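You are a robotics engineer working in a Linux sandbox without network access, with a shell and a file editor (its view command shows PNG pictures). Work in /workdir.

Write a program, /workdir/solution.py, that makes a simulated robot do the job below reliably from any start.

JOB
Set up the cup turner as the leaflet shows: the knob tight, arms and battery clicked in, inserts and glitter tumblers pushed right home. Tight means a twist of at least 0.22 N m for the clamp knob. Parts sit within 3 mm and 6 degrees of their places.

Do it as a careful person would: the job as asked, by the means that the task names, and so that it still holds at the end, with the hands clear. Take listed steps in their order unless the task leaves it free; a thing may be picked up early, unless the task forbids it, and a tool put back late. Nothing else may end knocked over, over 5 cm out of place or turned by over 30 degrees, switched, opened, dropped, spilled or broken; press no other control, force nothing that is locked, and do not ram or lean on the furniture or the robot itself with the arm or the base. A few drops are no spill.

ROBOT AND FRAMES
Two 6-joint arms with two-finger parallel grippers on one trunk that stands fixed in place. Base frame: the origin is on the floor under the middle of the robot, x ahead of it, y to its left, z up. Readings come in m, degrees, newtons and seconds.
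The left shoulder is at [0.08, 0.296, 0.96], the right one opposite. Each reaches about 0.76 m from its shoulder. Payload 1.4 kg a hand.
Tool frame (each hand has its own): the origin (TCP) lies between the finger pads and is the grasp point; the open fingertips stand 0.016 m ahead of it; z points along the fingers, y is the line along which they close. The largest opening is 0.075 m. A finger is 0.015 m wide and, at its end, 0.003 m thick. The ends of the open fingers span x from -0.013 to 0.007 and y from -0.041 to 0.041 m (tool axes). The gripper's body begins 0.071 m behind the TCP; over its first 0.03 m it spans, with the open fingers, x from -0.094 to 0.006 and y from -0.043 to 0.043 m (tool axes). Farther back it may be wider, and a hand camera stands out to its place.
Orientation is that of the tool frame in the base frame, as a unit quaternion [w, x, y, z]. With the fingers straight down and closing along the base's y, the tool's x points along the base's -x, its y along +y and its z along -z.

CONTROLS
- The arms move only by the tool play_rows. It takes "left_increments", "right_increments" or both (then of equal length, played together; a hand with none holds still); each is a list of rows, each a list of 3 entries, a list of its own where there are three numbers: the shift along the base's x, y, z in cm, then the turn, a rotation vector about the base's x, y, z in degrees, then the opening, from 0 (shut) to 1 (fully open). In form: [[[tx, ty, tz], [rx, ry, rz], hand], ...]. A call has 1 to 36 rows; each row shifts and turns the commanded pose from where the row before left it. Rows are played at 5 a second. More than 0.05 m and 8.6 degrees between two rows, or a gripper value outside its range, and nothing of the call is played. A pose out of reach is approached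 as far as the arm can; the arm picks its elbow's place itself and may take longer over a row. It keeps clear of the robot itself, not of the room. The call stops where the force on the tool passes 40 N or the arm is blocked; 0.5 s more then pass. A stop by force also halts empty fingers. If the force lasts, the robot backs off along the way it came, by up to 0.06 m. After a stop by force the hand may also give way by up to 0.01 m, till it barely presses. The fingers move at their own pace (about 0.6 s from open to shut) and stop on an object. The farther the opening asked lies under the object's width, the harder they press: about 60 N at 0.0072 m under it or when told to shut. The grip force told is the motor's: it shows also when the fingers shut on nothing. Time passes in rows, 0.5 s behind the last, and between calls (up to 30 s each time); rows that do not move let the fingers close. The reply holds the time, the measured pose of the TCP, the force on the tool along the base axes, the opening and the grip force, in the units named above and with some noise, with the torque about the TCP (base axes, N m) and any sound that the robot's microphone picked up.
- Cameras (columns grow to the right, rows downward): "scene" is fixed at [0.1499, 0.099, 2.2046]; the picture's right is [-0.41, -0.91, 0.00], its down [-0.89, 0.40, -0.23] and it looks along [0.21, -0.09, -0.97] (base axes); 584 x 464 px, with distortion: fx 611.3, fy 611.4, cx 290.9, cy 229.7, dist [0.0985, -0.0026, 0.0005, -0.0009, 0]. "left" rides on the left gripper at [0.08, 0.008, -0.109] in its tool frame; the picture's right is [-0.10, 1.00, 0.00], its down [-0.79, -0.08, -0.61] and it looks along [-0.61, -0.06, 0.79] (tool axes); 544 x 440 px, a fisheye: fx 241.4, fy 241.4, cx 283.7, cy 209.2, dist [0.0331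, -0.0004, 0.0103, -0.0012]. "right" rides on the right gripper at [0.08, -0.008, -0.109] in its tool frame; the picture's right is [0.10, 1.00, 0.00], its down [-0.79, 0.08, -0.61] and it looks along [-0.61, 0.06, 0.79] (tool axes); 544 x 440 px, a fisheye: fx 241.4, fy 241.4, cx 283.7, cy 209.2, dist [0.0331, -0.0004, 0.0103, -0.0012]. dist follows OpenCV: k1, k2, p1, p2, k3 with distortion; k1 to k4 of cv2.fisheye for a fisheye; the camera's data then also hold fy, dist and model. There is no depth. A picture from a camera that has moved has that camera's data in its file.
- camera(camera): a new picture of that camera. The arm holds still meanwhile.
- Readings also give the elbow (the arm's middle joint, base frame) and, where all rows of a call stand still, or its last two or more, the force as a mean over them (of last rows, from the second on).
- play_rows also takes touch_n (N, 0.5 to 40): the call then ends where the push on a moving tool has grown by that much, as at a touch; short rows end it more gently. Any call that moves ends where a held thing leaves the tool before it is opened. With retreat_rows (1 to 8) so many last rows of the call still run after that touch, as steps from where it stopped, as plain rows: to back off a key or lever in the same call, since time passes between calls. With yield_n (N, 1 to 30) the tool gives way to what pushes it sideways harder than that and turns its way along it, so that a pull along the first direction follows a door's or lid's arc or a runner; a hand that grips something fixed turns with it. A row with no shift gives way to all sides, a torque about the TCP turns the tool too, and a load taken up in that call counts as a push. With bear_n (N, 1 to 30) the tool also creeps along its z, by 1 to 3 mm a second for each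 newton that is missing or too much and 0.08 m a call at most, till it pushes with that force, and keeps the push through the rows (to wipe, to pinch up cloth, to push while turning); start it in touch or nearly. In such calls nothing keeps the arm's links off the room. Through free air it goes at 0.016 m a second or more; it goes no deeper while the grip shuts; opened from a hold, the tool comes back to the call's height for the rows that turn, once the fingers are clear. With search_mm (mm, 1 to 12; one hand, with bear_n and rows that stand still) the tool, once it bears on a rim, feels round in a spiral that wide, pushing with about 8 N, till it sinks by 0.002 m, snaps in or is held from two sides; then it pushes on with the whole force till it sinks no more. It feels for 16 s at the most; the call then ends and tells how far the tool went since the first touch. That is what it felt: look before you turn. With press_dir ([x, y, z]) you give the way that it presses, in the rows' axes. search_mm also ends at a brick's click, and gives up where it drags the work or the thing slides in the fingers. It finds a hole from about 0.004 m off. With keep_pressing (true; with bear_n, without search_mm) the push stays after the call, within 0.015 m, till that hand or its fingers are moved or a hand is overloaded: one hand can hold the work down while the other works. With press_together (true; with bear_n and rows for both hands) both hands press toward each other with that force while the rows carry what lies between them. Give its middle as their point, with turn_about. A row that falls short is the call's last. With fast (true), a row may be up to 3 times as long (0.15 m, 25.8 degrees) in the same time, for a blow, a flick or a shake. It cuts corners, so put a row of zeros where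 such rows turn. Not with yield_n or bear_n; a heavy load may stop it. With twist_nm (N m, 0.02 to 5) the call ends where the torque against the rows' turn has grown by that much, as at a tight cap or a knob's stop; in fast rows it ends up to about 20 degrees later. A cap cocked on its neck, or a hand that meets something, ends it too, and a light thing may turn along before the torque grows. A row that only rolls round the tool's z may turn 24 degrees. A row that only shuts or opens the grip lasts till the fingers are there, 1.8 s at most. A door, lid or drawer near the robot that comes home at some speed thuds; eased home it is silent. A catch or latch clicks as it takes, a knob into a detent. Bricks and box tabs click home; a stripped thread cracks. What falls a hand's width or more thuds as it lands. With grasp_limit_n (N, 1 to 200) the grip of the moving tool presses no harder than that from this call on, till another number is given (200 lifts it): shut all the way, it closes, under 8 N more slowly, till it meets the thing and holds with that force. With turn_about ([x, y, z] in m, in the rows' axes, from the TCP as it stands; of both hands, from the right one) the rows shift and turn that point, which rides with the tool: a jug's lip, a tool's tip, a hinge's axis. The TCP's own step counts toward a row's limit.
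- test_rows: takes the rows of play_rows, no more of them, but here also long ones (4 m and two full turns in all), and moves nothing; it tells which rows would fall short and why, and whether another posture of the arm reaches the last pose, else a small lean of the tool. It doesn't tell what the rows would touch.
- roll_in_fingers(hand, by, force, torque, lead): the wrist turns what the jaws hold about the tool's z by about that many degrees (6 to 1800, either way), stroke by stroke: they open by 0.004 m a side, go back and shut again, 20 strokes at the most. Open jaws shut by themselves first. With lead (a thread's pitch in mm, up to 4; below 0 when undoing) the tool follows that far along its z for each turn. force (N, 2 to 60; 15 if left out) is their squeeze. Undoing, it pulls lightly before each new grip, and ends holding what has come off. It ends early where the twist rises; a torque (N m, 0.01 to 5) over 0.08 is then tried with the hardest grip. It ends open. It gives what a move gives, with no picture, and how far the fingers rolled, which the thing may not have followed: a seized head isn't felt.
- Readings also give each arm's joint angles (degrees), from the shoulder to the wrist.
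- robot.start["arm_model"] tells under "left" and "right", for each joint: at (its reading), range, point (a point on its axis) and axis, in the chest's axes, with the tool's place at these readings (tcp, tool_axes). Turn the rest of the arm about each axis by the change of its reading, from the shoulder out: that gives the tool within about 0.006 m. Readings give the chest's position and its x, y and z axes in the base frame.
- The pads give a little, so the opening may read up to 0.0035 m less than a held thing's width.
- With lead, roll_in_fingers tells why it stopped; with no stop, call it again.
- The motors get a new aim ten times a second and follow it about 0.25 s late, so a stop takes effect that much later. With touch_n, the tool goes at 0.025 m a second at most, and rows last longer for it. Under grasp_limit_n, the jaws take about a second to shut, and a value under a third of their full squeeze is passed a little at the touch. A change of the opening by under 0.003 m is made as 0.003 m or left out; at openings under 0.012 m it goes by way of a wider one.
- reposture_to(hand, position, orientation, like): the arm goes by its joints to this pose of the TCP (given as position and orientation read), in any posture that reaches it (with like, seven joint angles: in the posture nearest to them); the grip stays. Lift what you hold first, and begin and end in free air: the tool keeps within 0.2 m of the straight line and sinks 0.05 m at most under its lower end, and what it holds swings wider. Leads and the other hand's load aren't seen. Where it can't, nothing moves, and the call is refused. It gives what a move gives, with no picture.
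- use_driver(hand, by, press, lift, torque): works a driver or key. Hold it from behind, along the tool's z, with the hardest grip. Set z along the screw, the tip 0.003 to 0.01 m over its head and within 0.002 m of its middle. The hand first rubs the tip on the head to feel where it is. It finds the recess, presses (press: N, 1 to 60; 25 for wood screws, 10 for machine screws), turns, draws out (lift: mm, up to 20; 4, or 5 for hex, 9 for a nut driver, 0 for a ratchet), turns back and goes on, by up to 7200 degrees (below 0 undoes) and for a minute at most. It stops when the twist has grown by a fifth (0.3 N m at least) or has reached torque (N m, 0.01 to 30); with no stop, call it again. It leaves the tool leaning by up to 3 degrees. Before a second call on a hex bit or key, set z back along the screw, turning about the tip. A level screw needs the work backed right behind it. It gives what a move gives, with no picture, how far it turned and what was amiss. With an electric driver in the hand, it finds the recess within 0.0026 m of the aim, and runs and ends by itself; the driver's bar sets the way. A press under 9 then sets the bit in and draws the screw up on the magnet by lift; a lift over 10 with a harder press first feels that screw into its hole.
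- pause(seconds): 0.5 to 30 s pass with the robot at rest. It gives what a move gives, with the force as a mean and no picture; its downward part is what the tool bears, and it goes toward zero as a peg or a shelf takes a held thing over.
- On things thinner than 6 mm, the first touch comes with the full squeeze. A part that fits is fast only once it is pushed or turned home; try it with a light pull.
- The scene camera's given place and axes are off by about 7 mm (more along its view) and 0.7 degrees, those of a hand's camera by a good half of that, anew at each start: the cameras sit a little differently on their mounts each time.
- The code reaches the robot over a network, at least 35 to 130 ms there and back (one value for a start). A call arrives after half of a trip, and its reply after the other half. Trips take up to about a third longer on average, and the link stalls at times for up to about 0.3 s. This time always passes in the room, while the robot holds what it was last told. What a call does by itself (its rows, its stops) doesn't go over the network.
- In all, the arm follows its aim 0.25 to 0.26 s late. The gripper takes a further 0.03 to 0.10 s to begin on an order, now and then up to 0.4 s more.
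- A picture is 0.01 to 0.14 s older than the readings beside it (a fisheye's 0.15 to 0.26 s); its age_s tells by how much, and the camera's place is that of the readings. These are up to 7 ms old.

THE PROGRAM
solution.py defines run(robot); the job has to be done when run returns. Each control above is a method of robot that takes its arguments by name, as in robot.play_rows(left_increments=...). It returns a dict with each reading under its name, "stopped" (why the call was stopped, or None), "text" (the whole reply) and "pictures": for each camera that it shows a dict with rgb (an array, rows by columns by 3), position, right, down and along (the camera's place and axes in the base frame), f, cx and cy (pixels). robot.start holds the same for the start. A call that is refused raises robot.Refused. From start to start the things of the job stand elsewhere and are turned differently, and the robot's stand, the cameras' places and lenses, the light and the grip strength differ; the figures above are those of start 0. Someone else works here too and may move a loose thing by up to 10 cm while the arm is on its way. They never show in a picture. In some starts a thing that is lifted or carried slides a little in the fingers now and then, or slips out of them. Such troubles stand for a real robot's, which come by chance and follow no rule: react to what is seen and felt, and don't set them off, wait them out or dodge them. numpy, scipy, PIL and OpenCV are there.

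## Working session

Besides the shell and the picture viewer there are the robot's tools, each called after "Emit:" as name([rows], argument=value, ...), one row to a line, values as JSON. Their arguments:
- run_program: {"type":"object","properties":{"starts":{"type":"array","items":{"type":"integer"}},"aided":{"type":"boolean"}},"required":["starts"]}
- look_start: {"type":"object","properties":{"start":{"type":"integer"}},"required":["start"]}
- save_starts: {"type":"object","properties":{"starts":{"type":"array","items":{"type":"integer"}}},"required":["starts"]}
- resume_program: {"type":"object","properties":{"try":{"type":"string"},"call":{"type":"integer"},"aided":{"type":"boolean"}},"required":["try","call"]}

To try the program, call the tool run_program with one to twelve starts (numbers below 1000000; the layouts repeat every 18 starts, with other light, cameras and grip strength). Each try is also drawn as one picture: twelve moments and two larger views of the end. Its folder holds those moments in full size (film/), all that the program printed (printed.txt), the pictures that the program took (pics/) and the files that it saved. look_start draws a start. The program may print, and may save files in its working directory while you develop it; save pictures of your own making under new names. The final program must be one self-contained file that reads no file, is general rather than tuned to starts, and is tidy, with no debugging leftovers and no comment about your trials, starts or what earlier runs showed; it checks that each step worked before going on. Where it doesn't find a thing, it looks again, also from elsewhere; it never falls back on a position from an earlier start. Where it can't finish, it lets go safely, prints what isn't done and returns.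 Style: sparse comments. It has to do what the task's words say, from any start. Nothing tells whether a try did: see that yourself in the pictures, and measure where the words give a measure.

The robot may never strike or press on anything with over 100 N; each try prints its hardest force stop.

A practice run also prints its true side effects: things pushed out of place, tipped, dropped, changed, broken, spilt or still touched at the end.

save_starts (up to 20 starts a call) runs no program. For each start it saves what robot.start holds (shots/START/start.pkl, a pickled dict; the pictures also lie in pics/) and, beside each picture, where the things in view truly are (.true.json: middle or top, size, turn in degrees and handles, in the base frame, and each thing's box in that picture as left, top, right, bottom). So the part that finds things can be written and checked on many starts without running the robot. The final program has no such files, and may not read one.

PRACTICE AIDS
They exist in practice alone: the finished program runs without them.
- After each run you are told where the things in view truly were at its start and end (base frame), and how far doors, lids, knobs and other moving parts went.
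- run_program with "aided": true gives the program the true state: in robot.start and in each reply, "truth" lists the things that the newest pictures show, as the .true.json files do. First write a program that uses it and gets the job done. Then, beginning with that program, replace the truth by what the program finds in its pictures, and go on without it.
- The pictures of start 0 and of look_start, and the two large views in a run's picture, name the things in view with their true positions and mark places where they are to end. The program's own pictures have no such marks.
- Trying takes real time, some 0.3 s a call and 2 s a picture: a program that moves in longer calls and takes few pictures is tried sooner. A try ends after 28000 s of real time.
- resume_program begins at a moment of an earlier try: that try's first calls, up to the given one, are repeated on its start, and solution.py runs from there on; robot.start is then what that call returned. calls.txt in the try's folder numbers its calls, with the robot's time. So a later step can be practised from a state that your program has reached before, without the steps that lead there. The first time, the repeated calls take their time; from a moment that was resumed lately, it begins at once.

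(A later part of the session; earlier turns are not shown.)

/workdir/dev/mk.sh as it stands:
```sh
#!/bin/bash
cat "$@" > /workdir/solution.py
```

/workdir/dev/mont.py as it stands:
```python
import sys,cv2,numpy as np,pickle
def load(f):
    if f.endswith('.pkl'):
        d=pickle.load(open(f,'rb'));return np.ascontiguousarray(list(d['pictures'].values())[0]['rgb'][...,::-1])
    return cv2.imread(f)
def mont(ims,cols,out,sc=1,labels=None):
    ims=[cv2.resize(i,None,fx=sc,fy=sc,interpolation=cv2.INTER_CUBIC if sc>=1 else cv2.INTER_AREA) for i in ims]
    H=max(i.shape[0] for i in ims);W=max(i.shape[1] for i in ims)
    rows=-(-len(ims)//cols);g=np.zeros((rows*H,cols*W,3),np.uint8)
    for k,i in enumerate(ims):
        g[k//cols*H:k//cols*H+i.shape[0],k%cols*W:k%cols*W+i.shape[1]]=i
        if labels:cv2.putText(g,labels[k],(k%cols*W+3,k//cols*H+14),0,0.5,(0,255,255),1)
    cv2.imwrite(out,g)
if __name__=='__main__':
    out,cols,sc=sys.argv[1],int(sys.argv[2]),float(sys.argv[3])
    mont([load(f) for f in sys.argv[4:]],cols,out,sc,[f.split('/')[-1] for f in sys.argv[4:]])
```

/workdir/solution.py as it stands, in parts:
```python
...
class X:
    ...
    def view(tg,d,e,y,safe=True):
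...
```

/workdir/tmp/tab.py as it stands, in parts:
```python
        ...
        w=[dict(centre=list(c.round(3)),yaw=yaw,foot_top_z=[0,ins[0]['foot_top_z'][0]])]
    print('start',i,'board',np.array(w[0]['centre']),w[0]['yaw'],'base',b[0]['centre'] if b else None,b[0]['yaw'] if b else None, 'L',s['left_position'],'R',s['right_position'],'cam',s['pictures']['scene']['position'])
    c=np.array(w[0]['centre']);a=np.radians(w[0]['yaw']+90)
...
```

View /workdir/tmp/a.png

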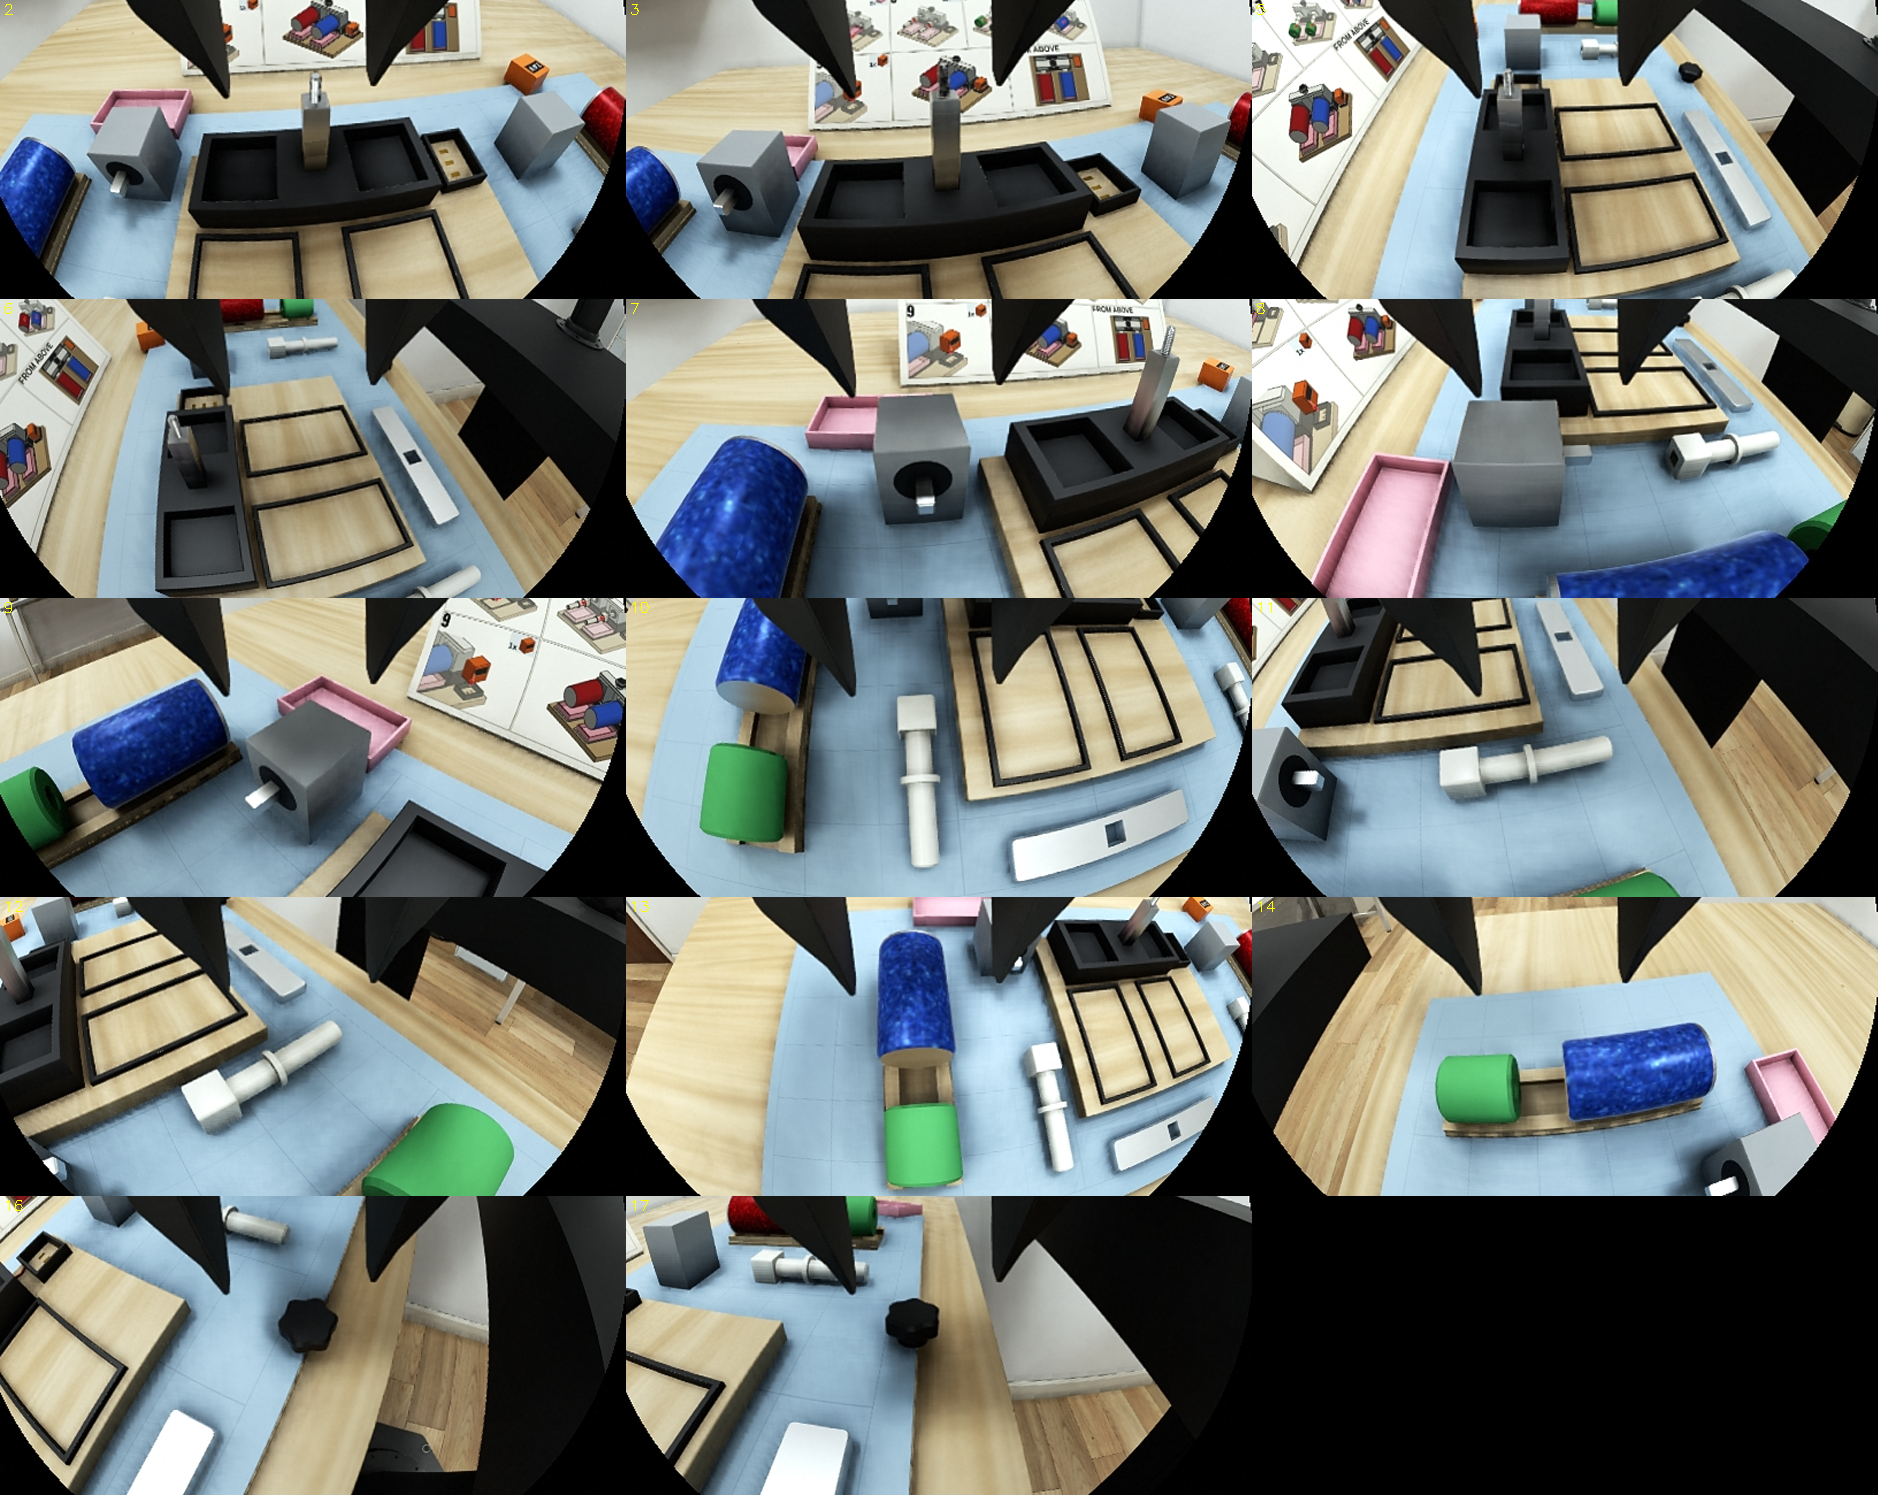

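```bash
cd /workdir
cat > dev/p0_geom.py <<'E'
import itertools

import cv2
import numpy as np
from scipy.ndimage import gaussian_filter1d, maximum_filter1d
from scipy.spatial import ConvexHull
from scipy.spatial.transform import Rotation

MM = 1e-3
DEG = np.pi / 180
EX, EY, EZ = np.eye(3)
norm = np.linalg.norm


# ---------------------------------------------------------------- poses (4 x 4)

def pose(p=(0, 0, 0), R=None):
    T = np.eye(4)
    T[:3, 3] = p
    if R is not None:
        T[:3, :3] = R
    return T


def shift(x=0.0, y=0.0, z=0.0):
    return pose((x * MM, y * MM, z * MM))


def rot(v):
    return cv2.Rodrigues(np.asarray(v, float).reshape(3, 1))[0]


def turn(axis, degrees):
    return pose(R=rot(np.asarray(axis, float) * degrees * DEG))


def rotvec(R):
    return Rotation.from_matrix(R[:3, :3]).as_rotvec()


def inv(T):
    return pose(-T[:3, :3].T @ T[:3, 3], T[:3, :3].T)


def apply(T, P):
    return np.asarray(P) @ T[:3, :3].T + T[:3, 3]


def exp6(d):
    return pose(d[:3], rot(d[3:]))


def log6(T):
    return np.r_[T[:3, 3], rotvec(T)]


def moved(T, d):
    return pose(T[:3, 3] + d, T[:3, :3])


def blend(A, B, s):
    return pose(A[:3, 3] + s * (B[:3, 3] - A[:3, 3]), rot(s * rotvec(B @ inv(A))) @ A[:3, :3])


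def gap(A, B):
    """Distance (m) and angle (degrees) between two poses."""
    return norm(A[:3, 3] - B[:3, 3]), norm(rotvec(inv(A) @ B)) / DEG


def heading(v):
    return np.arctan2(v[1], v[0]) / DEG


def wrap(a, period=360.0):
    return (a + period / 2) % period - period / 2


def unit(v):
    return v / np.maximum(norm(v, axis=-1, keepdims=True), 1e-12)


def spread(mm, degrees):
    return np.r_[np.broadcast_to(mm, 3) * MM, np.broadcast_to(degrees, 3) * DEG]


# ---------------------------------------------------------------- shapes (given in mm)

COLOURS = {
    "none": (0.60, 0.60, 0.60), "wood": (0.80, 0.71, 0.54), "plate": (0.83, 0.73, 0.57),
    "board": (0.58, 0.69, 0.79), "rest": (0.55, 0.46, 0.32), "black": (0.13, 0.13, 0.13),
    "grey": (0.56, 0.59, 0.62), "white": (0.90, 0.90, 0.87), "metal": (0.62, 0.60, 0.56),
    "alu": (0.85, 0.86, 0.87), "pink": (0.88, 0.62, 0.69), "green": (0.30, 0.70, 0.36),
    "bore": (0.08, 0.25, 0.10), "red": (0.55, 0.06, 0.08), "blue": (0.12, 0.25, 0.66),
    "orange": (0.92, 0.48, 0.15), "hand": (0.10, 0.10, 0.10),
}
MATERIAL = {name: i for i, name in enumerate(COLOURS)}
ALBEDO = np.array(list(COLOURS.values()))


class Solid:
    """A convex piece: its planes, points along its edges, and its axis if it is round."""

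    def __init__(self, corners, material, edges=(), axis=None, step=3.0):
        self.corners = np.asarray(corners, float) * MM
        self.material = MATERIAL[material]
        planes = ConvexHull(self.corners).equations
        self.planes = planes[np.unique(planes.round(6), axis=0, return_index=True)[1]]
        self.axis = axis
        points, tangents = [np.zeros((0, 3))], [np.zeros((0, 3))]
        for a, b in edges:
            n = int(norm(b - a) / step + 0.537)
            if n:
                points.append((a + np.outer((np.arange(n) + 0.5) / n, b - a)) * MM)
                tangents.append(np.tile(unit(b - a), (n, 1)))
        self.points, self.tangents = np.vstack(points), np.vstack(tangents)


def box(x, y, z, material, step=3.0):
    c = np.array(list(itertools.product(x, y, z)), float)
    edges = [(c[i], c[i | k]) for i in range(8) for k in (1, 2, 4) if not i & k]
    return Solid(c, material, edges, step=step)


def cylinder(axis, span, radii, material, centre=(0, 0, 0), rims=(0, 1)):
    radii = np.broadcast_to(radii, 2)
    u = np.roll(axis, 1)
    v = np.cross(axis, u)
    ends = [np.asarray(centre, float) + axis * s for s in span]

    def circle(n):
        a = (np.arange(n) + 0.5) * 2 * np.pi / n
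        return np.outer(np.cos(a), u) + np.outer(np.sin(a), v)

    solid = Solid(np.vstack([e + r * circle(20) for e, r in zip(ends, radii)]), material,
                  axis=(ends[0] * MM, ends[1] * MM, radii * MM))
    for k in rims:
        ring = circle(int(max(14, radii[k] * 2 + 0.37)))
        solid.points = np.vstack([solid.points, (ends[k] + radii[k] * ring) * MM])
        solid.tangents = np.vstack([solid.tangents, np.cross(axis, ring)])
    return solid


def frame(x, y, z, wall, material):
    """Four walls round the opening x by y."""
    wx, wy = np.broadcast_to(wall, 2)
    long = (x[0] - wx, x[1] + wx)
    return [box(long, (y[0] - wy, y[0]), z, material), box(long, (y[1], y[1] + wy), z, material),
            box((x[0] - wx, x[0]), y, z, material), box((x[1], x[1] + wx), y, z, material)]


def about(centre, size):
    return centre - size / 2, centre + size / 2


class Shape:
    def __init__(self, solids):
        self.solids = solids
        self.planes = np.vstack([s.planes for s in solids])
        self.starts = np.cumsum([0] + [len(s.planes) for s in solids[:-1]])
        self.owner = np.concatenate([[k] * len(s.planes) for k, s in enumerate(solids)])
        self.materials = np.array([s.material for s in solids])
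        self.points = np.vstack([s.points for s in solids])
        self.tangents = np.vstack([s.tangents for s in solids])
        self.corners = np.vstack([s.corners for s in solids])
        self.centre = (self.corners.min(0) + self.corners.max(0)) / 2
        self.radius = norm(self.corners - self.centre, axis=1).max()

    def edges(self, eye):
        """Edge points and tangents, with the outlines of round pieces as seen from eye."""
        points, tangents = [self.points], [self.tangents]
        for a, b, radii in (s.axis for s in self.solids if s.axis):
            along = unit(b - a)
            out = eye - a - along * ((eye - a) @ along)
            c = radii.mean() / max(norm(out), 1e-6)
            n = int(norm(b - a) / (3 * MM) + 0.537)
            if c < 0.95 and n:
                s = ((np.arange(n) + 0.5) / n)[:, None]
                for sign in (1, -1):
                    side = c * unit(out) + sign * np.sqrt(1 - c * c) * np.cross(along, unit(out))
                    p, q = a + radii[0] * side, b + radii[1] * side
                    points.append(p + s * (q - p))
                    tangents.append(np.tile(unit(q - p), (n, 1)))
        return np.vstack(points), np.vstack(tangents)

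    def cast(self, eye, rays):
        """Distance, plane index of the first hit of each ray (inf where it misses)."""
        slope = rays @ self.planes[:, :3].T
        slope[np.abs(slope) < 1e-9] = 1e-9
        t = -(self.planes[:, :3] @ eye + self.planes[:, 3]) / slope
        entry = np.where(slope < 0, t, -np.inf)
        near = np.maximum.reduceat(entry, self.starts, axis=1)
        far = np.minimum.reduceat(np.where(slope > 0, t, np.inf), self.starts, axis=1)
        near[(near > far) | (near <= 0)] = np.inf
        first = near.argmin(1)
        plane = np.where(self.owner == first[:, None], entry, -np.inf).argmax(1)
        return near.min(1), plane

    def distance(self, points):
        """A lower bound of the distance of each point from the shape; below 0 inside."""
        d = points @ self.planes[:, :3].T + self.planes[:, 3]
        return np.maximum.reduceat(d, self.starts, axis=1).min(1)


class Part:
    def __init__(self, kind, shape, T):
        self.kind, self.shape, self.T = kind, shape, T
        self.holder = None
        self.placed = False


def cast(parts, eye, rays):
    """Distance, part index, material and surface normal that each ray meets first."""
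    n = len(rays)
    depth, who, material, normal = np.full(n, np.inf), np.full(n, -1), np.zeros(n, int), np.zeros((n, 3))
    for k, part in enumerate(parts):
        shape, R = part.shape, part.T[:3, :3]
        to = apply(part.T, shape.centre) - eye
        along = rays @ to
        near = np.nonzero((to @ to - along ** 2 < shape.radius ** 2) & (along > -shape.radius))[0]
        if len(near):
            t, plane = shape.cast(apply(inv(part.T), eye), rays[near] @ R)
            hit = t < depth[near]
            i, plane = near[hit], plane[hit]
            depth[i], who[i] = t[hit], k
            material[i], normal[i] = shape.materials[shape.owner[plane]], shape.planes[plane, :3] @ R.T
    return depth, who, material, normal

E
cat > dev/p2_view.py <<'E'

# ---------------------------------------------------------------- pictures

def camera_pose(picture):
    axes = np.array([picture["right"], picture["down"], picture["along"]], float).T
    return pose(picture["position"], Rotation.from_matrix(axes).as_matrix())


class View:
    """A picture of a hand's fisheye camera; T is the camera's pose in the room."""

    def __init__(self, picture, T):
        self.rgb = np.asarray(picture["rgb"], np.float32) / 255
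        self.smooth = cv2.GaussianBlur(self.rgb, (0, 0), 0.7)
        self.focal = np.array([picture["f"], picture.get("fy", picture["f"])], float)
        self.middle = np.array([picture["cx"], picture["cy"]], float)
        self.dist = np.asarray(picture["dist"], float)[:4]
        self.T = T
        self.own = []

    def bend(self, angle):
        return angle * (1 + angle ** 2 * np.polyval(self.dist[::-1], angle ** 2))

    def pixels(self, local):
        r = np.maximum(np.hypot(local[..., 0], local[..., 1]), 1e-9)
        return local[..., :2] * (self.bend(np.arctan2(r, local[..., 2])) / r)[..., None] * self.focal + self.middle

    def project(self, points):
        return self.pixels(apply(inv(self.T), points))

    def rays(self, uv):
        xy = (uv - self.middle) / self.focal
        angles = np.linspace(0, 1.6, 400)
        angle = np.interp(norm(xy, axis=-1), self.bend(angles), angles)[..., None]
        return np.concatenate([unit(xy) * np.sin(angle), np.cos(angle)], -1) @ self.T[:3, :3].T

    def inside(self, uv, margin=3):
        h, w = self.rgb.shape[:2]
        return ((uv[..., 0] > margin) & (uv[..., 0] < w - 1 - margin) & (uv[..., 1] > margin)
                & (uv[..., 1] < h - 1 - margin) & (norm((uv - self.middle) / self.focal, axis=-1) < 1.14))

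    def sample(self, uv):
        uv = uv.astype(np.float32)
        return cv2.remap(self.smooth, uv[..., 0], uv[..., 1], cv2.INTER_LINEAR, borderMode=cv2.BORDER_REPLICATE)


def shade(material, normal):
    return ALBEDO[material] * (0.72 + 0.28 * normal[:, 2:])


class Edges:
    """The visible edge points of some parts in a view, with how well the picture fits across each."""

    def __init__(self, view, parts, scene, reach, spacing=2.5):
        self.view, self.parts, self.reach = view, parts, reach
        eye = view.T[:3, 3]
        found = [part.shape.edges(apply(inv(part.T), eye)) for part in parts]
        who = np.concatenate([np.full(len(p), k) for k, (p, _) in enumerate(found)])
        index = np.concatenate([np.arange(len(p)) for p, _ in found])
        local = np.vstack([p for p, _ in found])
        points = np.vstack([apply(part.T, p) for part, (p, _) in zip(parts, found)])
        tangents = np.vstack([t @ part.T[:3, :3].T for part, (_, t) in zip(parts, found)])
        uv = view.project(points)
        along = view.project(points + tangents * MM) - uv
        distance = norm(points - eye, axis=1)
        keep = np.nonzero(view.inside(uv) & (norm(along, axis=1) * distance > 0.25 * MM * view.focal[0]))[0]
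        scene = list(scene) + view.own
        depth = cast(scene, eye, unit(points[keep] - eye))[0]
        keep = keep[depth > distance[keep] - 0.8 * MM]
        cell = np.c_[np.floor(uv[keep] / spacing), np.round(heading(along[keep].T) / 45) % 4]
        keep = keep[np.unique(cell, axis=0, return_index=True)[1]]
        normal = unit(along[keep])[:, ::-1] * (1, -1)
        sides = [cast(scene, eye, view.rays(uv[keep] + s * 1.3 * normal)) for s in (-1, 1)]
        (d0, w0, m0, n0), (d1, w1, m1, n1) = sides
        with np.errstate(invalid="ignore"):
            jump = np.abs(d0 - d1) > 8 * MM
        crease = (m0 == m1) & (((n0 * n1).sum(1) < 0.7) | jump)
        ours = np.array([any(p is q for q in parts) for p in scene] + [False])
        hidden = ((d0 < distance[keep] - 4 * MM) & ~ours[w0]) | ((d1 < distance[keep] - 4 * MM) & ~ours[w1])
        good = ((m0 != m1) | crease) & ~hidden
        keep = keep[good]
        self.who, self.index, self.local = who[keep], index[keep], local[keep]
        self.uv, self.normal = uv[keep], normal[good]
        self.sides = np.c_[m0, m1][good]
        self.expected = (shade(m1, n1) - shade(m0, n0))[good]
        self.count = len(keep)
        if self.count:
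            self.score()

    def score(self):
        steps = np.arange(-self.reach - 1, self.reach + 1.01, 0.5)
        uv = self.uv[:, None] + steps[:, None] * self.normal[:, None]
        along = 1.0 * self.normal[:, None, ::-1] * (1, -1)
        colour = (self.view.sample(uv) + self.view.sample(uv + along) + self.view.sample(uv - along)) / 3
        change = colour[:, 4:] - colour[:, :-4]
        same = self.sides[:, 0] == self.sides[:, 1]
        vague = same | np.isin(self.sides, [MATERIAL["none"], MATERIAL["metal"]]).any(1)
        size = norm(self.expected, axis=1)
        matched = (change * unit(self.expected)[:, None]).sum(2)
        strength = norm(change, axis=2)
        signed = np.maximum(matched, 0) ** 2 / (strength + 1e-6)
        self.response = np.where((vague | (size < 0.12))[:, None], strength, signed)
        self.response *= self.view.inside(uv[:, 2:-2], 1)
        needed = np.clip(0.22 * size, 0.04, 0.2)[:, None]
        self.weight = np.where(same, 0.35, np.where(vague, 0.5, 1.0))
        self.fit = self.response ** 2 / (self.response ** 2 + needed ** 2)
        self.steps = steps[2:-2]
        r = self.response
        self.peak = np.zeros_like(r, bool)
        self.peak[:, 1:-1] = (r[:, 1:-1] >= r[:, :-2]) & (r[:, 1:-1] > r[:, 2:]) & (self.fit[:, 1:-1] > 0.12)
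        self.peak &= r > 0.5 * maximum_filter1d(r, 9, axis=1)
        self.place = np.tile(self.steps, (self.count, 1))
        bend = np.minimum(r[:, :-2] - 2 * r[:, 1:-1] + r[:, 2:], -1e-9)
        self.place[:, 1:-1] += np.clip(0.25 * (r[:, :-2] - r[:, 2:]) / bend, -0.25, 0.25)

    def linearise(self):
        """Where the points now lie across their edges, and how that changes with the camera and the parts."""
        T = np.array([inv(self.view.T) @ part.T for part in self.parts])[self.who]
        local = np.einsum("nij,nj->ni", T[:, :3, :3], self.local) + T[:, :3, 3]
        uv = self.view.pixels(local)
        slope = np.stack([((self.view.pixels(local + 1e-5 * e) - uv) * self.normal).sum(1) for e in np.eye(3)], 1) / 1e-5
        in_part = np.einsum("nji,nj->ni", T[:, :3, :3], slope)
        at = ((uv - self.uv) * self.normal).sum(1)
        return at, -np.c_[slope, np.cross(local, slope)], np.c_[in_part, np.cross(self.local, in_part)]

    def match(self, at, width):
        """Offset to the likeliest picture edge, and its weight."""
        off = self.place - at[:, None]
        likely = np.where(self.peak, self.fit * np.exp(-0.5 * (off / width) ** 2), 0)
        best = likely.argmax(1)[:, None]
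        return np.take_along_axis(off, best, 1)[:, 0], np.take_along_axis(likely, best, 1)[:, 0] * self.weight

    def quality(self, which=slice(None)):
        """The share of the edge points that the picture bears out."""
        if not self.count:
            return 0.0
        weight = self.match(self.linearise()[0], 1.0)[1]
        return weight[which].sum() / max(self.weight[which].sum(), 1e-9)

    def search(self, at, slope, sigma, seed=0):
        """The step within about sigma that lays most edge points on picture edges."""
        rng = np.random.default_rng(seed)
        pick = rng.permutation(self.count)[:450]
        slope, at = slope[pick] * sigma, at[pick]
        ridge = (self.fit * self.peak * self.weight[:, None])[pick]
        rows = np.arange(len(pick))[:, None]
        gain = np.linalg.svd(slope / np.sqrt(len(pick)), full_matrices=False)
        axes, pixels = gain[2], gain[1]
        tries = rng.normal(size=(1500, 6)) * 1.2
        tries[0] = 0
        width = max(0.22 * pixels[0], 1.0)
        for _ in range(6):
            table = maximum_filter1d(ridge, 2 * int(width) + 1, axis=1)
            table = gaussian_filter1d(table, width, axis=1, mode="constant")
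            table[:, [0, -1]] = 0
            cell = np.clip(np.rint((at[:, None] + slope @ tries.T + self.reach) * 2), 0, table.shape[1] - 1)
            value = table[rows, cell.astype(int)].sum(0) / self.weight[pick].sum() - 0.004 * (tries ** 2).sum(1)
            best = tries[np.argsort(-value)[:25]]
            noise = rng.normal(size=(500, 6)) * np.minimum(width / np.maximum(pixels, 1e-6), 0.6) @ axes
            tries = np.vstack([best, best[rng.integers(0, 25, 500) * rng.integers(0, 2, 500)] + noise])
            width = max(width * 0.65, 1.0)
        return best[0] * sigma


PIXEL_NOISE = 1.2


def adjust(edge_sets, free, widths=(2.5, 1.8, 1.3, 1.0, 1.0)):
    """Fit views and parts to the edges. free: {view or part: (prior pose, spread in its own axes)}."""
    things = list(free)
    column = {thing: slice(6 * k, 6 * k + 6) for k, thing in enumerate(things)}
    prior = np.concatenate([1 / np.maximum(free[t][1], 1e-7) ** 2 for t in things])
    H = np.diag(prior)
    for width in widths:
        H = np.diag(prior)
        g = -prior * np.concatenate([log6(inv(free[t][0]) @ t.T) for t in things])
        for edges in (e for e in edge_sets if e.count):
            at, by_view, by_part = edges.linearise()
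            off, weight = edges.match(at, width)
            J = np.zeros((edges.count, len(prior)))
            if edges.view in column:
                J[:, column[edges.view]] = by_view
            for k, part in enumerate(edges.parts):
                if part in column:
                    J[edges.who == k, column[part]] = by_part[edges.who == k]
            weight = weight / PIXEL_NOISE ** 2
            H += J.T @ (J * weight[:, None])
            g += J.T @ (weight * off)
        step = np.linalg.solve(H, g)
        for thing in things:
            thing.T = thing.T @ exp6(step[column[thing]])
    cover = np.linalg.inv(H)
    return {thing: cover[column[thing], column[thing]] for thing in things}


def locate(view, thing, parts, scene, sigma, tries=2):
    """Search for the pose of the view (among fixed parts) or of one part; gives the quality of the fit."""
    start = thing.T.copy()
    for k in range(tries):
        edges = Edges(view, parts, scene, 4)
        if edges.count < 8:
            return 0.0
        slope = edges.linearise()[1 if thing is view else 2]
        scale = sigma * (1.0 if k == 0 else 0.3)
        edges.reach = int(np.clip(2.5 * np.percentile(norm(slope * scale, axis=1), 80), 4, 45))
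        edges.score()
        thing.T = thing.T @ exp6(edges.search(np.zeros(edges.count), slope, scale))
        adjust([edges], {thing: (start, sigma)}, (2.0, 1.5))
    edges = Edges(view, parts, scene, 4)
    adjust([edges], {thing: (start, sigma)}, (1.5, 1.2, 1.0))
    return edges.quality()

E
cat > dev/dims.py <<'E'
D=dict(pt=16,bx=60,by=30,bxs=64,bys=156,bh=44,pitch=84,kx=52,ky=48,kz=30,pw=14,ph=100,sr=3,
 fx=-30,fxs=107,fys=61,fw=4,fh=20,dx=62,dy=-88,dxs=46,dys=32,dw=4,dh=28,
 ml=50,sz=31,sw=8,mr=15,hl=24,ar=8,cx=50,cw=4,cr=12,ic=3,icr=3,ir=8,hw=16,
 tr0=29,tr1=29,pwall=2,kh=12,kr=9)
def build(D):
    g=type('G',(),D)
    S={}
    b=[box(about(0,190),about(0,236),(0,g.pt),'plate')]
    Y=[g.by-g.bys/2,g.by-g.pitch/2-g.ky/2,g.by-g.pitch/2+g.ky/2,g.by+g.pitch/2-g.ky/2,g.by+g.pitch/2+g.ky/2,g.by+g.bys/2]
    X=about(g.bx,g.bxs);K=about(g.bx,g.kx)
    for k in (0,2,4): b.append(box(X,Y[k:k+2],(g.pt,g.bh),'black'))
    for k in (1,3):
        b+=[box((X[0],K[0]),Y[k:k+2],(g.pt,g.bh),'black'),box((K[1],X[1]),Y[k:k+2],(g.pt,g.bh),'black'),box(K,Y[k:k+2],(g.pt,g.kz),'black')]
    b.append(box(about(g.bx,g.pw),about(g.by,g.pw),(g.bh,g.ph),'metal'))
    b.append(cylinder(EZ,(g.ph,118),g.sr,'metal',(g.bx,g.by,0)))
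    for s in(-1,1): b+=frame(about(g.fx,g.fxs),about(g.by+s*g.pitch/2,g.fys),(g.pt,g.fh),g.fw,'black')
    b+=frame(about(g.dx,g.dxs),about(g.dy,g.dys),(g.pt,g.dh),g.dw,'black')
    S['base']=b
    S['motor']=[box((34-g.ml,34),about(0,46),about(0,62),'grey'),box((-34,34-g.ml),about(0,g.sw),about(g.sz-31,g.sw),'metal'),cylinder(EX,(33.8-g.ml,34-g.ml),g.mr,'black',(0,0,g.sz-31),rims=(0,))]
    S['arm']=[box((52.5-g.hl,52.5),about(0,24),about(0,24),'white'),cylinder(EX,(-52.5,52.5-g.hl),g.ar,'white'),cylinder(EX,about(52.5-g.cx,g.cw),g.cr,'white')]
    S['insert']=[cylinder(EX,(-26+g.ic,26-g.ic),25,'green'),cylinder(EX,(-26,-26+g.ic),(25-g.icr,25),'green',rims=(0,)),cylinder(EX,(26-g.ic,26),(25,25-g.icr),'green',rims=(1,)),cylinder(EX,(-26.1,26.1),g.ir,'bore')]
    for c in('red','blue'):S[c]=[cylinder(EX,(-49.8,50),(g.tr0,g.tr1),c),cylinder(EX,(-50,-49.8),g.tr0,'metal',rims=())]
    S['bar']=frame(about(0,g.hw),about(0,g.hw),(-5,5),(14-g.hw/2,75-g.hw/2),'alu')
    S['pan']=frame(about(0,104-2*g.pwall),about(0,58-2*g.pwall),about(0,17),g.pwall,'pink')+[box(about(0,104-2*g.pwall),about(0,58-2*g.pwall),(-8.5,-6.5),'pink')]
    S['board']=[box(about(0,340),about(0,820),(-8,0),'board',step=8)]
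    S['rest']=[box(about(0,200),about(0,56),(0,4),'rest'),box(about(0,200),(-28,-16),(4,11),'rest'),box(about(0,200),(16,28),(4,11),'rest')]
    S['knob']=[cylinder(EZ,(10.5-g.kh,10.5),15.5,'black'),cylinder(EZ,(-10.5,10.5-g.kh),g.kr,'black')]
    S['battery']=[box(about(0,44),about(0,30),about(0,42),'orange')]
    S['table']=[Solid(list(itertools.product((-200,600),(-900,900),(-30,-8))),'wood')]
    return {k:Shape(v) for k,v in S.items()}
E
cat > dev/dbg.py <<'E'
import pickle,json,glob,os,sys,time
sys.path.insert(0,'/workdir/dev')
from mont import mont
def truth_parts(things,S):
    P=[];board=None
    for t in things:
        c=np.array(t['centre']);n=t['name'];Y=turn(EZ,t['yaw']+90)
        if n=='turner base':P.append(Part('base',S['base'],pose([c[0],c[1],0.748])@Y))
        elif n=='work board':P.append(Part('board',S['board'],pose([c[0],c[1],0.748])@Y));P.append(Part('table',S['table'],pose([c[0],c[1],0.748])@Y))
        elif n=='cup rest':P.append(Part('rest',S['rest'],pose([c[0],c[1],0.748])@Y))
        elif n=='turner motor':P.append(Part('motor',S['motor'],pose(c)@Y))
        elif n=='turner arm':P.append(Part('arm',S['arm'],pose(c)@Y))
        elif n=='cup insert':P.append(Part('insert',S['insert'],pose(c)@Y))
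        elif n=='glitter tumbler':k='blue' if c[1]>0.1 else 'red';P.append(Part(k,S[k],pose(c)@Y))
        elif n=='clamp bar':P.append(Part('bar',S['bar'],pose(c)@Y))
        elif n=='drip pan':P.append(Part('pan',S['pan'],pose(c)@Y))
        elif n=='clamp knob' and t['tilt']<20:P.append(Part('knob',S['knob'],pose(c)@Y))
    return P
def start_truth(i):
    th={}
    for c in ['scene','left','right']:
        for t in json.load(open(f'/workdir/shots/{i%18}/pics/000_{c}.true.json'))['things']:
            th.setdefault((t['name'],tuple(t['centre'])),t)
    return list(th.values())
def tool_pose(rep,h):
    q=rep[h+'_orientation'];return pose(rep[h+'_position'],Rotation.from_quat([q[1],q[2],q[3],q[0]]).as_matrix())
def draw(view,parts,scene,sc=3,crop=None,flip=True):
    im=cv2.resize((view.rgb[...,::-1]*255).astype(np.uint8),None,fx=sc,fy=sc,interpolation=cv2.INTER_CUBIC)
    e=Edges(view,parts,scene,4)
    if e.count:
        off,w=e.match(np.zeros(e.count),1.0)
        for (u,v),ww in zip(e.uv,w/e.weight):
            cv2.circle(im,(int(((u+.5)*sc-.5)*8),int(((v+.5)*sc-.5)*8)),9 if sc>=3 else 6,(0,255,0) if ww>0.25 else (0,0,255),-1,cv2.LINE_AA,3)
    if crop:im=im[int(crop[1]*sc):int(crop[3]*sc),int(crop[0]*sc):int(crop[2]*sc)]
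    return np.ascontiguousarray(im[::-1,::-1]) if flip else im
E
cat > tmp/f1.py <<'E'
for f in ['p0_geom','p2_view','dims','dbg']:exec(open(f'/workdir/dev/{f}.py').read())
S=build(D);P=truth_parts(start_truth(2),S)
ims=[];out={}
for i in [2,3,5,6,7,8,9,10,11,12,13,14,16,17]:
    rep=pickle.load(open(f'runs/004_start2/g{i}.pkl','rb'));pic=rep['pictures']['left']
    v=View(pic,camera_pose(pic));T0=v.T.copy();t=time.time()
    q=locate(v,v,[p for p in P if p.kind not in('table',)],P,spread(7,3),3)
    d=log6(inv(T0)@v.T);print(i,round(q,2),(d[:3]*1e3).round(1),(d[3:]/DEG).round(1),round(time.time()-t,2))
    ims.append(draw(v,P,P,2,(0,0,544,240)));out[i]=v.T
mont([ims[k] for k in (0,1,2,3,4,5,7,10)],2,'tmp/a.png',0.9)
pickle.dump(out,open('tmp/cams.pkl','wb'))
E
python3 tmp/f1.py
```

```text
2 0.33 [ 9.5 -6.   1. ] [ 1.5  1.3 -2. ] 0.52
3 0.29 [-0.9 -5.2 -0.1] [ 2.3  2.3 -1. ] 0.45
5 0.41 [ -0.   -8.1 -10.3] [ 0.1 -0.3 -5.5] 0.52
6 0.42 [ -2.1  -9.3 -11. ] [-0.1 -0.3 -5.6] 0.52
7 0.38 [2.1 2.5 4.4] [ 3.6  1.1 -2.6] 0.33
8 0.36 [-7.1 -2.7 -3.1] [-0.4  0.8 -4.6] 0.53
9 0.46 [-4.   5.9  5.8] [ 3.2  2.7 -0.4] 0.3
10 0.33 [ 2.4 10.3  1.4] [ 3.5  1.7 -3. ] 0.58
11 0.3 [ 0.7 -5.3 -5.4] [ 0.5 -1.1 -5.8] 0.58
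12 0.26 [ 1.1 -6.3 -2.7] [-1.1 -1.9 -5.5] 0.55
13 0.4 [-0.9  7.7  1. ] [ 3.   0.8 -3.4] 0.53
14 0.55 [-10.5   6.2   3.9] [ 2.1  3.9 -0.1] 0.21
16 0.28 [ 6.4 -3.5 -5.9] [ 3.9  1.  -3. ] 0.3
17 0.41 [  1.4  -6.4 -12.4] [ 2.7  0.7 -4.2] 0.26
```

View /workdir/tmp/a.png

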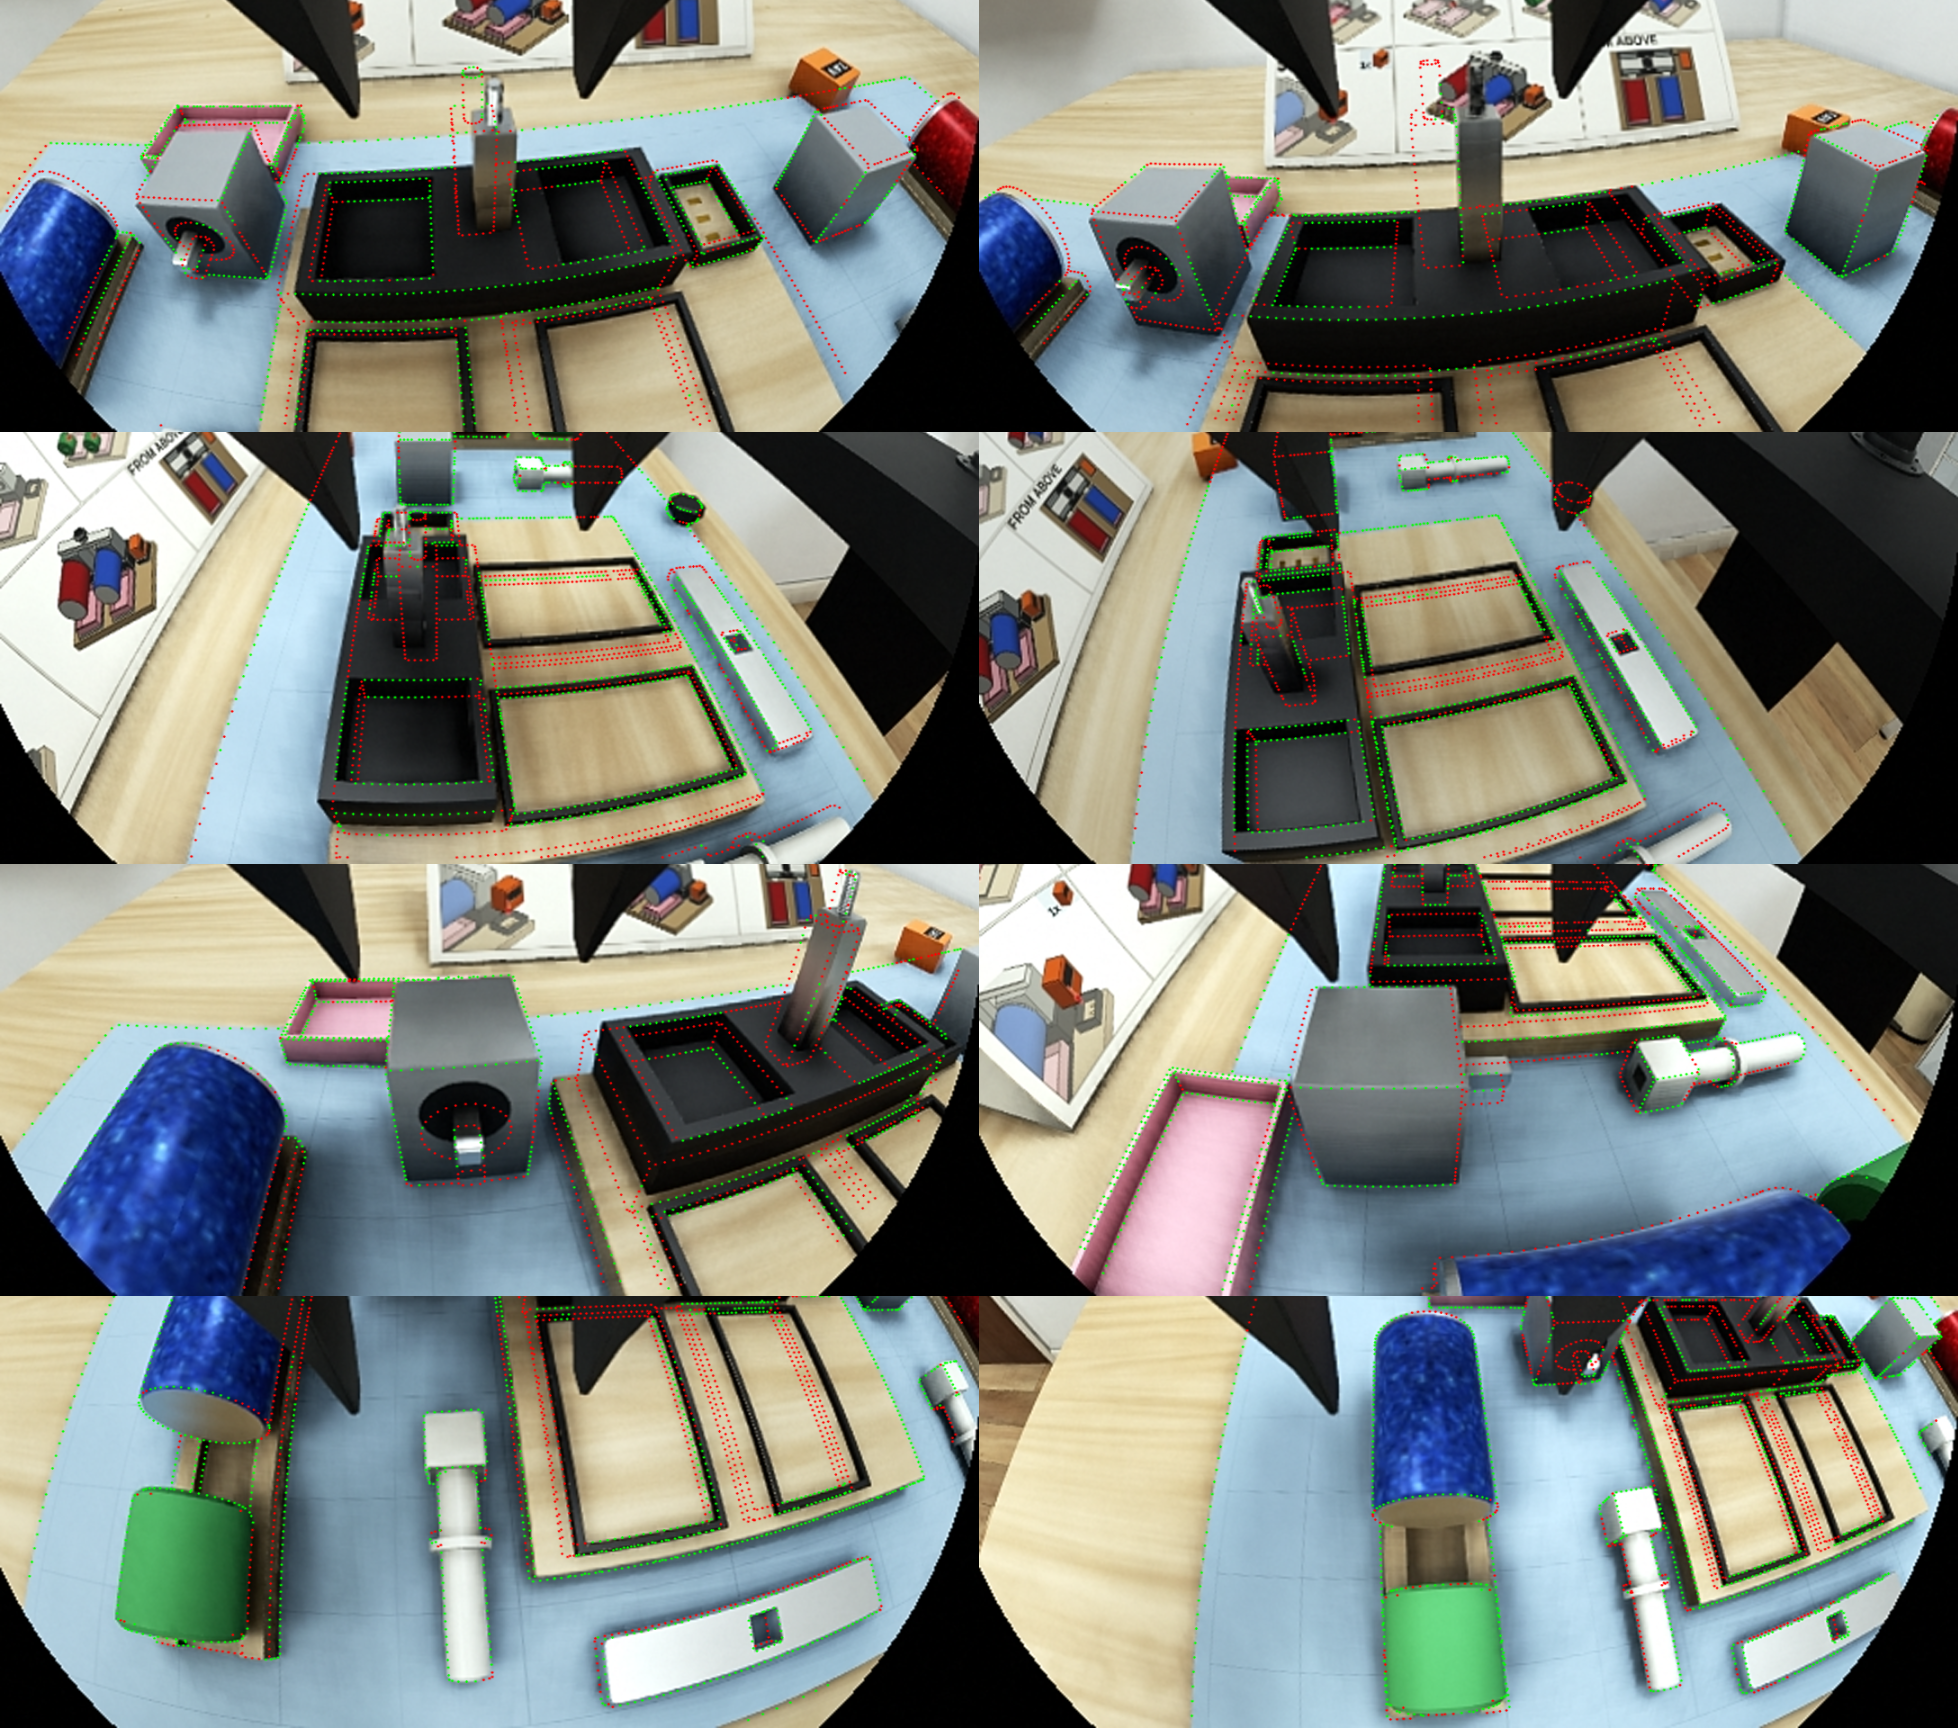

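```bash
cd /workdir; cat > dev/bundle.py <<'E'
def bundle(groups,D,build,names,rounds,sig=3.0,log=True,bias=True):
    """groups: list of (views,parts,priors). fits dims"""
    for widths in rounds:
        S=build(D);Ss=[]
        for n in names:
            d=dict(D);d[n]+=1e-3;Ss.append(build(d))
        nd=len(names)+1;Hd=np.eye(nd)/sig**2;gd=np.zeros(nd);back=[];qs=[]
        for views,parts,prior in groups:
            for p in parts:p.shape=S[p.kind]
            things=list(prior);col={t:slice(nd+6*k,nd+6*k+6) for k,t in enumerate(things)}
            es=[Edges(v,[p for p in parts if p.kind!='table'],parts,int(widths*2+2),2.0) for v in views]
            es=[e for e in es if e.count]
            adjust(es,prior,(widths,widths))
            pr=np.r_[np.zeros(nd),np.concatenate([1/np.maximum(prior[t][1],1e-7)**2 for t in things])]
            H=np.diag(pr);g=-pr*np.r_[np.zeros(nd),np.concatenate([log6(inv(prior[t][0])@t.T) for t in things])]
            for e in es:
                at,bv,bp=e.linearise();off,w=e.match(at,widths);J=np.zeros((e.count,len(pr)))
                qs.append(e.quality())
                if e.view in col:J[:,col[e.view]]=bv
                J[:,nd-1]=np.sign(e.expected.sum(1))*(np.abs(e.expected.sum(1))>0.6)*bias
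                for k,p in enumerate(e.parts):
                    m=e.who==k
                    if not m.any():continue
                    if p in col:J[m,col[p]]=bp[m]
                    eye=apply(inv(p.T),e.view.T[:3,3]);p0=p.shape.edges(eye)[0]
                    for j,s in enumerate(Ss):
                        if np.array_equal(s[p.kind].corners,p.shape.corners):continue
                        p1=s[p.kind].edges(eye)[0]
                        if len(p1)==len(p0):J[m,j]=((p1-p0)[e.index[m]]*bp[m,:3]).sum(1)/1e-3
                H+=J.T@(J*w[:,None]);g+=J.T@(w*off)
            Hi=np.linalg.inv(H[nd:,nd:]);B=H[:nd,nd:]
            Hd+=H[:nd,:nd]-B@Hi@B.T;gd+=g[:nd]-B@Hi@g[nd:];back.append((things,Hi,B,g[nd:]))
        d=np.linalg.solve(Hd,gd)
        for n,x in zip(names,d):D[n]+=x
        for things,Hi,B,g in back:
            s=Hi@(g-B.T@d)
            for k,t in enumerate(things):t.T=t.T@exp6(s[6*k:6*k+6])
        if log:print(widths,'q',np.mean(qs).round(3),'maxstep',np.abs(d[:-1]).max().round(2),'bias',d[-1].round(2),flush=True)
    sd=np.sqrt(np.diag(np.linalg.inv(Hd)))
    print(' '.join('%s=%.1f(%.1f)'%(n,D[n],s) for n,s in zip(names,sd)))
E
cat > tmp/f2.py <<'E'
for f in ['p0_geom','p2_view','dims','dbg','bundle']:exec(open(f'/workdir/dev/{f}.py').read())
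D.update(by=23,pitch=92,bys=156,sz=38,bx=62,bxs=66,fx=-28,kx=52,kz=32,ph=102)
S=build(D);G=[]
for st,files in [(2,glob.glob('runs/004_start2/g*.pkl')),(15,glob.glob('runs/004_start15/g*.pkl')),(0,[f'runs/003_start0/{n}.pkl' for n in 'a0 a1 a2 a6 a7 a8 b0 b1 b2 b3'.split()])]:
    P=truth_parts(start_truth(st),S);V=[];prior={}
    for f in sorted(files):
        rep=pickle.load(open(f,'rb'));pic=list(rep['pictures'].values())[0]
        v=View(pic,camera_pose(pic));T0=v.T.copy();v.name=f
        q=locate(v,v,[p for p in P if p.kind not in('table',)],P,spread(7,3),3)
        if q>0.25:V.append(v);prior[v]=(T0,spread(20,6))
    for p in P:
        if p.kind!='table':prior[p]=(p.T.copy(),spread((.5,.5,.5 if p.kind in('red','blue','insert') else .05),(.05,.05,.4)) if p.kind!='pan' else spread(1,5))
    G.append((V,P,prior));print(st,len(V),len(files))
bundle(G,D,build,list(D),[4,4,3,3,2,2,1.5,1.5,1,1,1,1])
pickle.dump((D,{v.name:v.T for V,_,_ in G for v in V}),open('tmp/D.pkl','wb'))
S=build(D);V,P,_=G[0]
for p in P:p.shape=S[p.kind]
mont([draw(v,P,P,2,(0,0,544,240)) for v in V if v.name.split('/')[-1] in('g2.pkl','g5.pkl','g7.pkl','g8.pkl','g10.pkl','g14.pkl')],2,'tmp/a.png',0.9)
E
time python3 tmp/f2.py
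```

```text
2 14 14
15 14 14
0 10 10
4 q 0.452 maxstep 3.43 bias 0.04
4 q 0.559 maxstep 0.95 bias 0.02
3 q 0.584 maxstep 1.03 bias -0.0
3 q 0.591 maxstep 0.57 bias 0.02
2 q 0.595 maxstep 0.47 bias 0.04
2 q 0.595 maxstep 0.22 bias 0.08
1.5 q 0.595 maxstep 0.3 bias 0.08
1.5 q 0.595 maxstep 0.3 bias 0.08
1 q 0.596 maxstep 0.54 bias 0.07
1 q 0.598 maxstep 0.28 bias 0.07
1 q 0.599 maxstep 0.08 bias 0.07
1 q 0.599 maxstep 0.06 bias 0.08
pt=17.4(0.0) bx=62.6(0.1) by=19.4(0.0) bxs=63.5(0.1) bys=160.1(0.1) bh=46.1(0.1) pitch=96.4(0.0) kx=52.0(0.1) ky=47.8(0.1) kz=31.6(0.1) pw=14.0(0.1) ph=102.4(0.1) sr=2.6(0.1) fx=-31.6(0.0) fxs=105.1(0.1) fys=58.6(0.1) fw=5.2(0.0) fh=18.7(0.1) dx=62.3(0.1) dy=-92.7(0.1) dxs=46.7(0.2) dys=32.2(0.1) dw=2.2(0.1) dh=29.2(0.1) ml=49.7(0.1) sz=40.0(0.1) sw=7.9(0.1) mr=14.9(0.1) hl=23.0(0.1) ar=8.0(0.0) cx=53.1(0.1) cw=4.3(0.2) cr=12.0(0.1) ic=2.0(0.1) icr=2.4(0.1) ir=8.9(0.2) hw=15.1(0.2) tr0=28.2(0.1) tr1=28.4(0.1) pwall=0.2(0.1) kh=10.9(0.3) kr=8.3(0.3)
real	1m31.598s
user	2m39.298s
sys	0m4.160s
```

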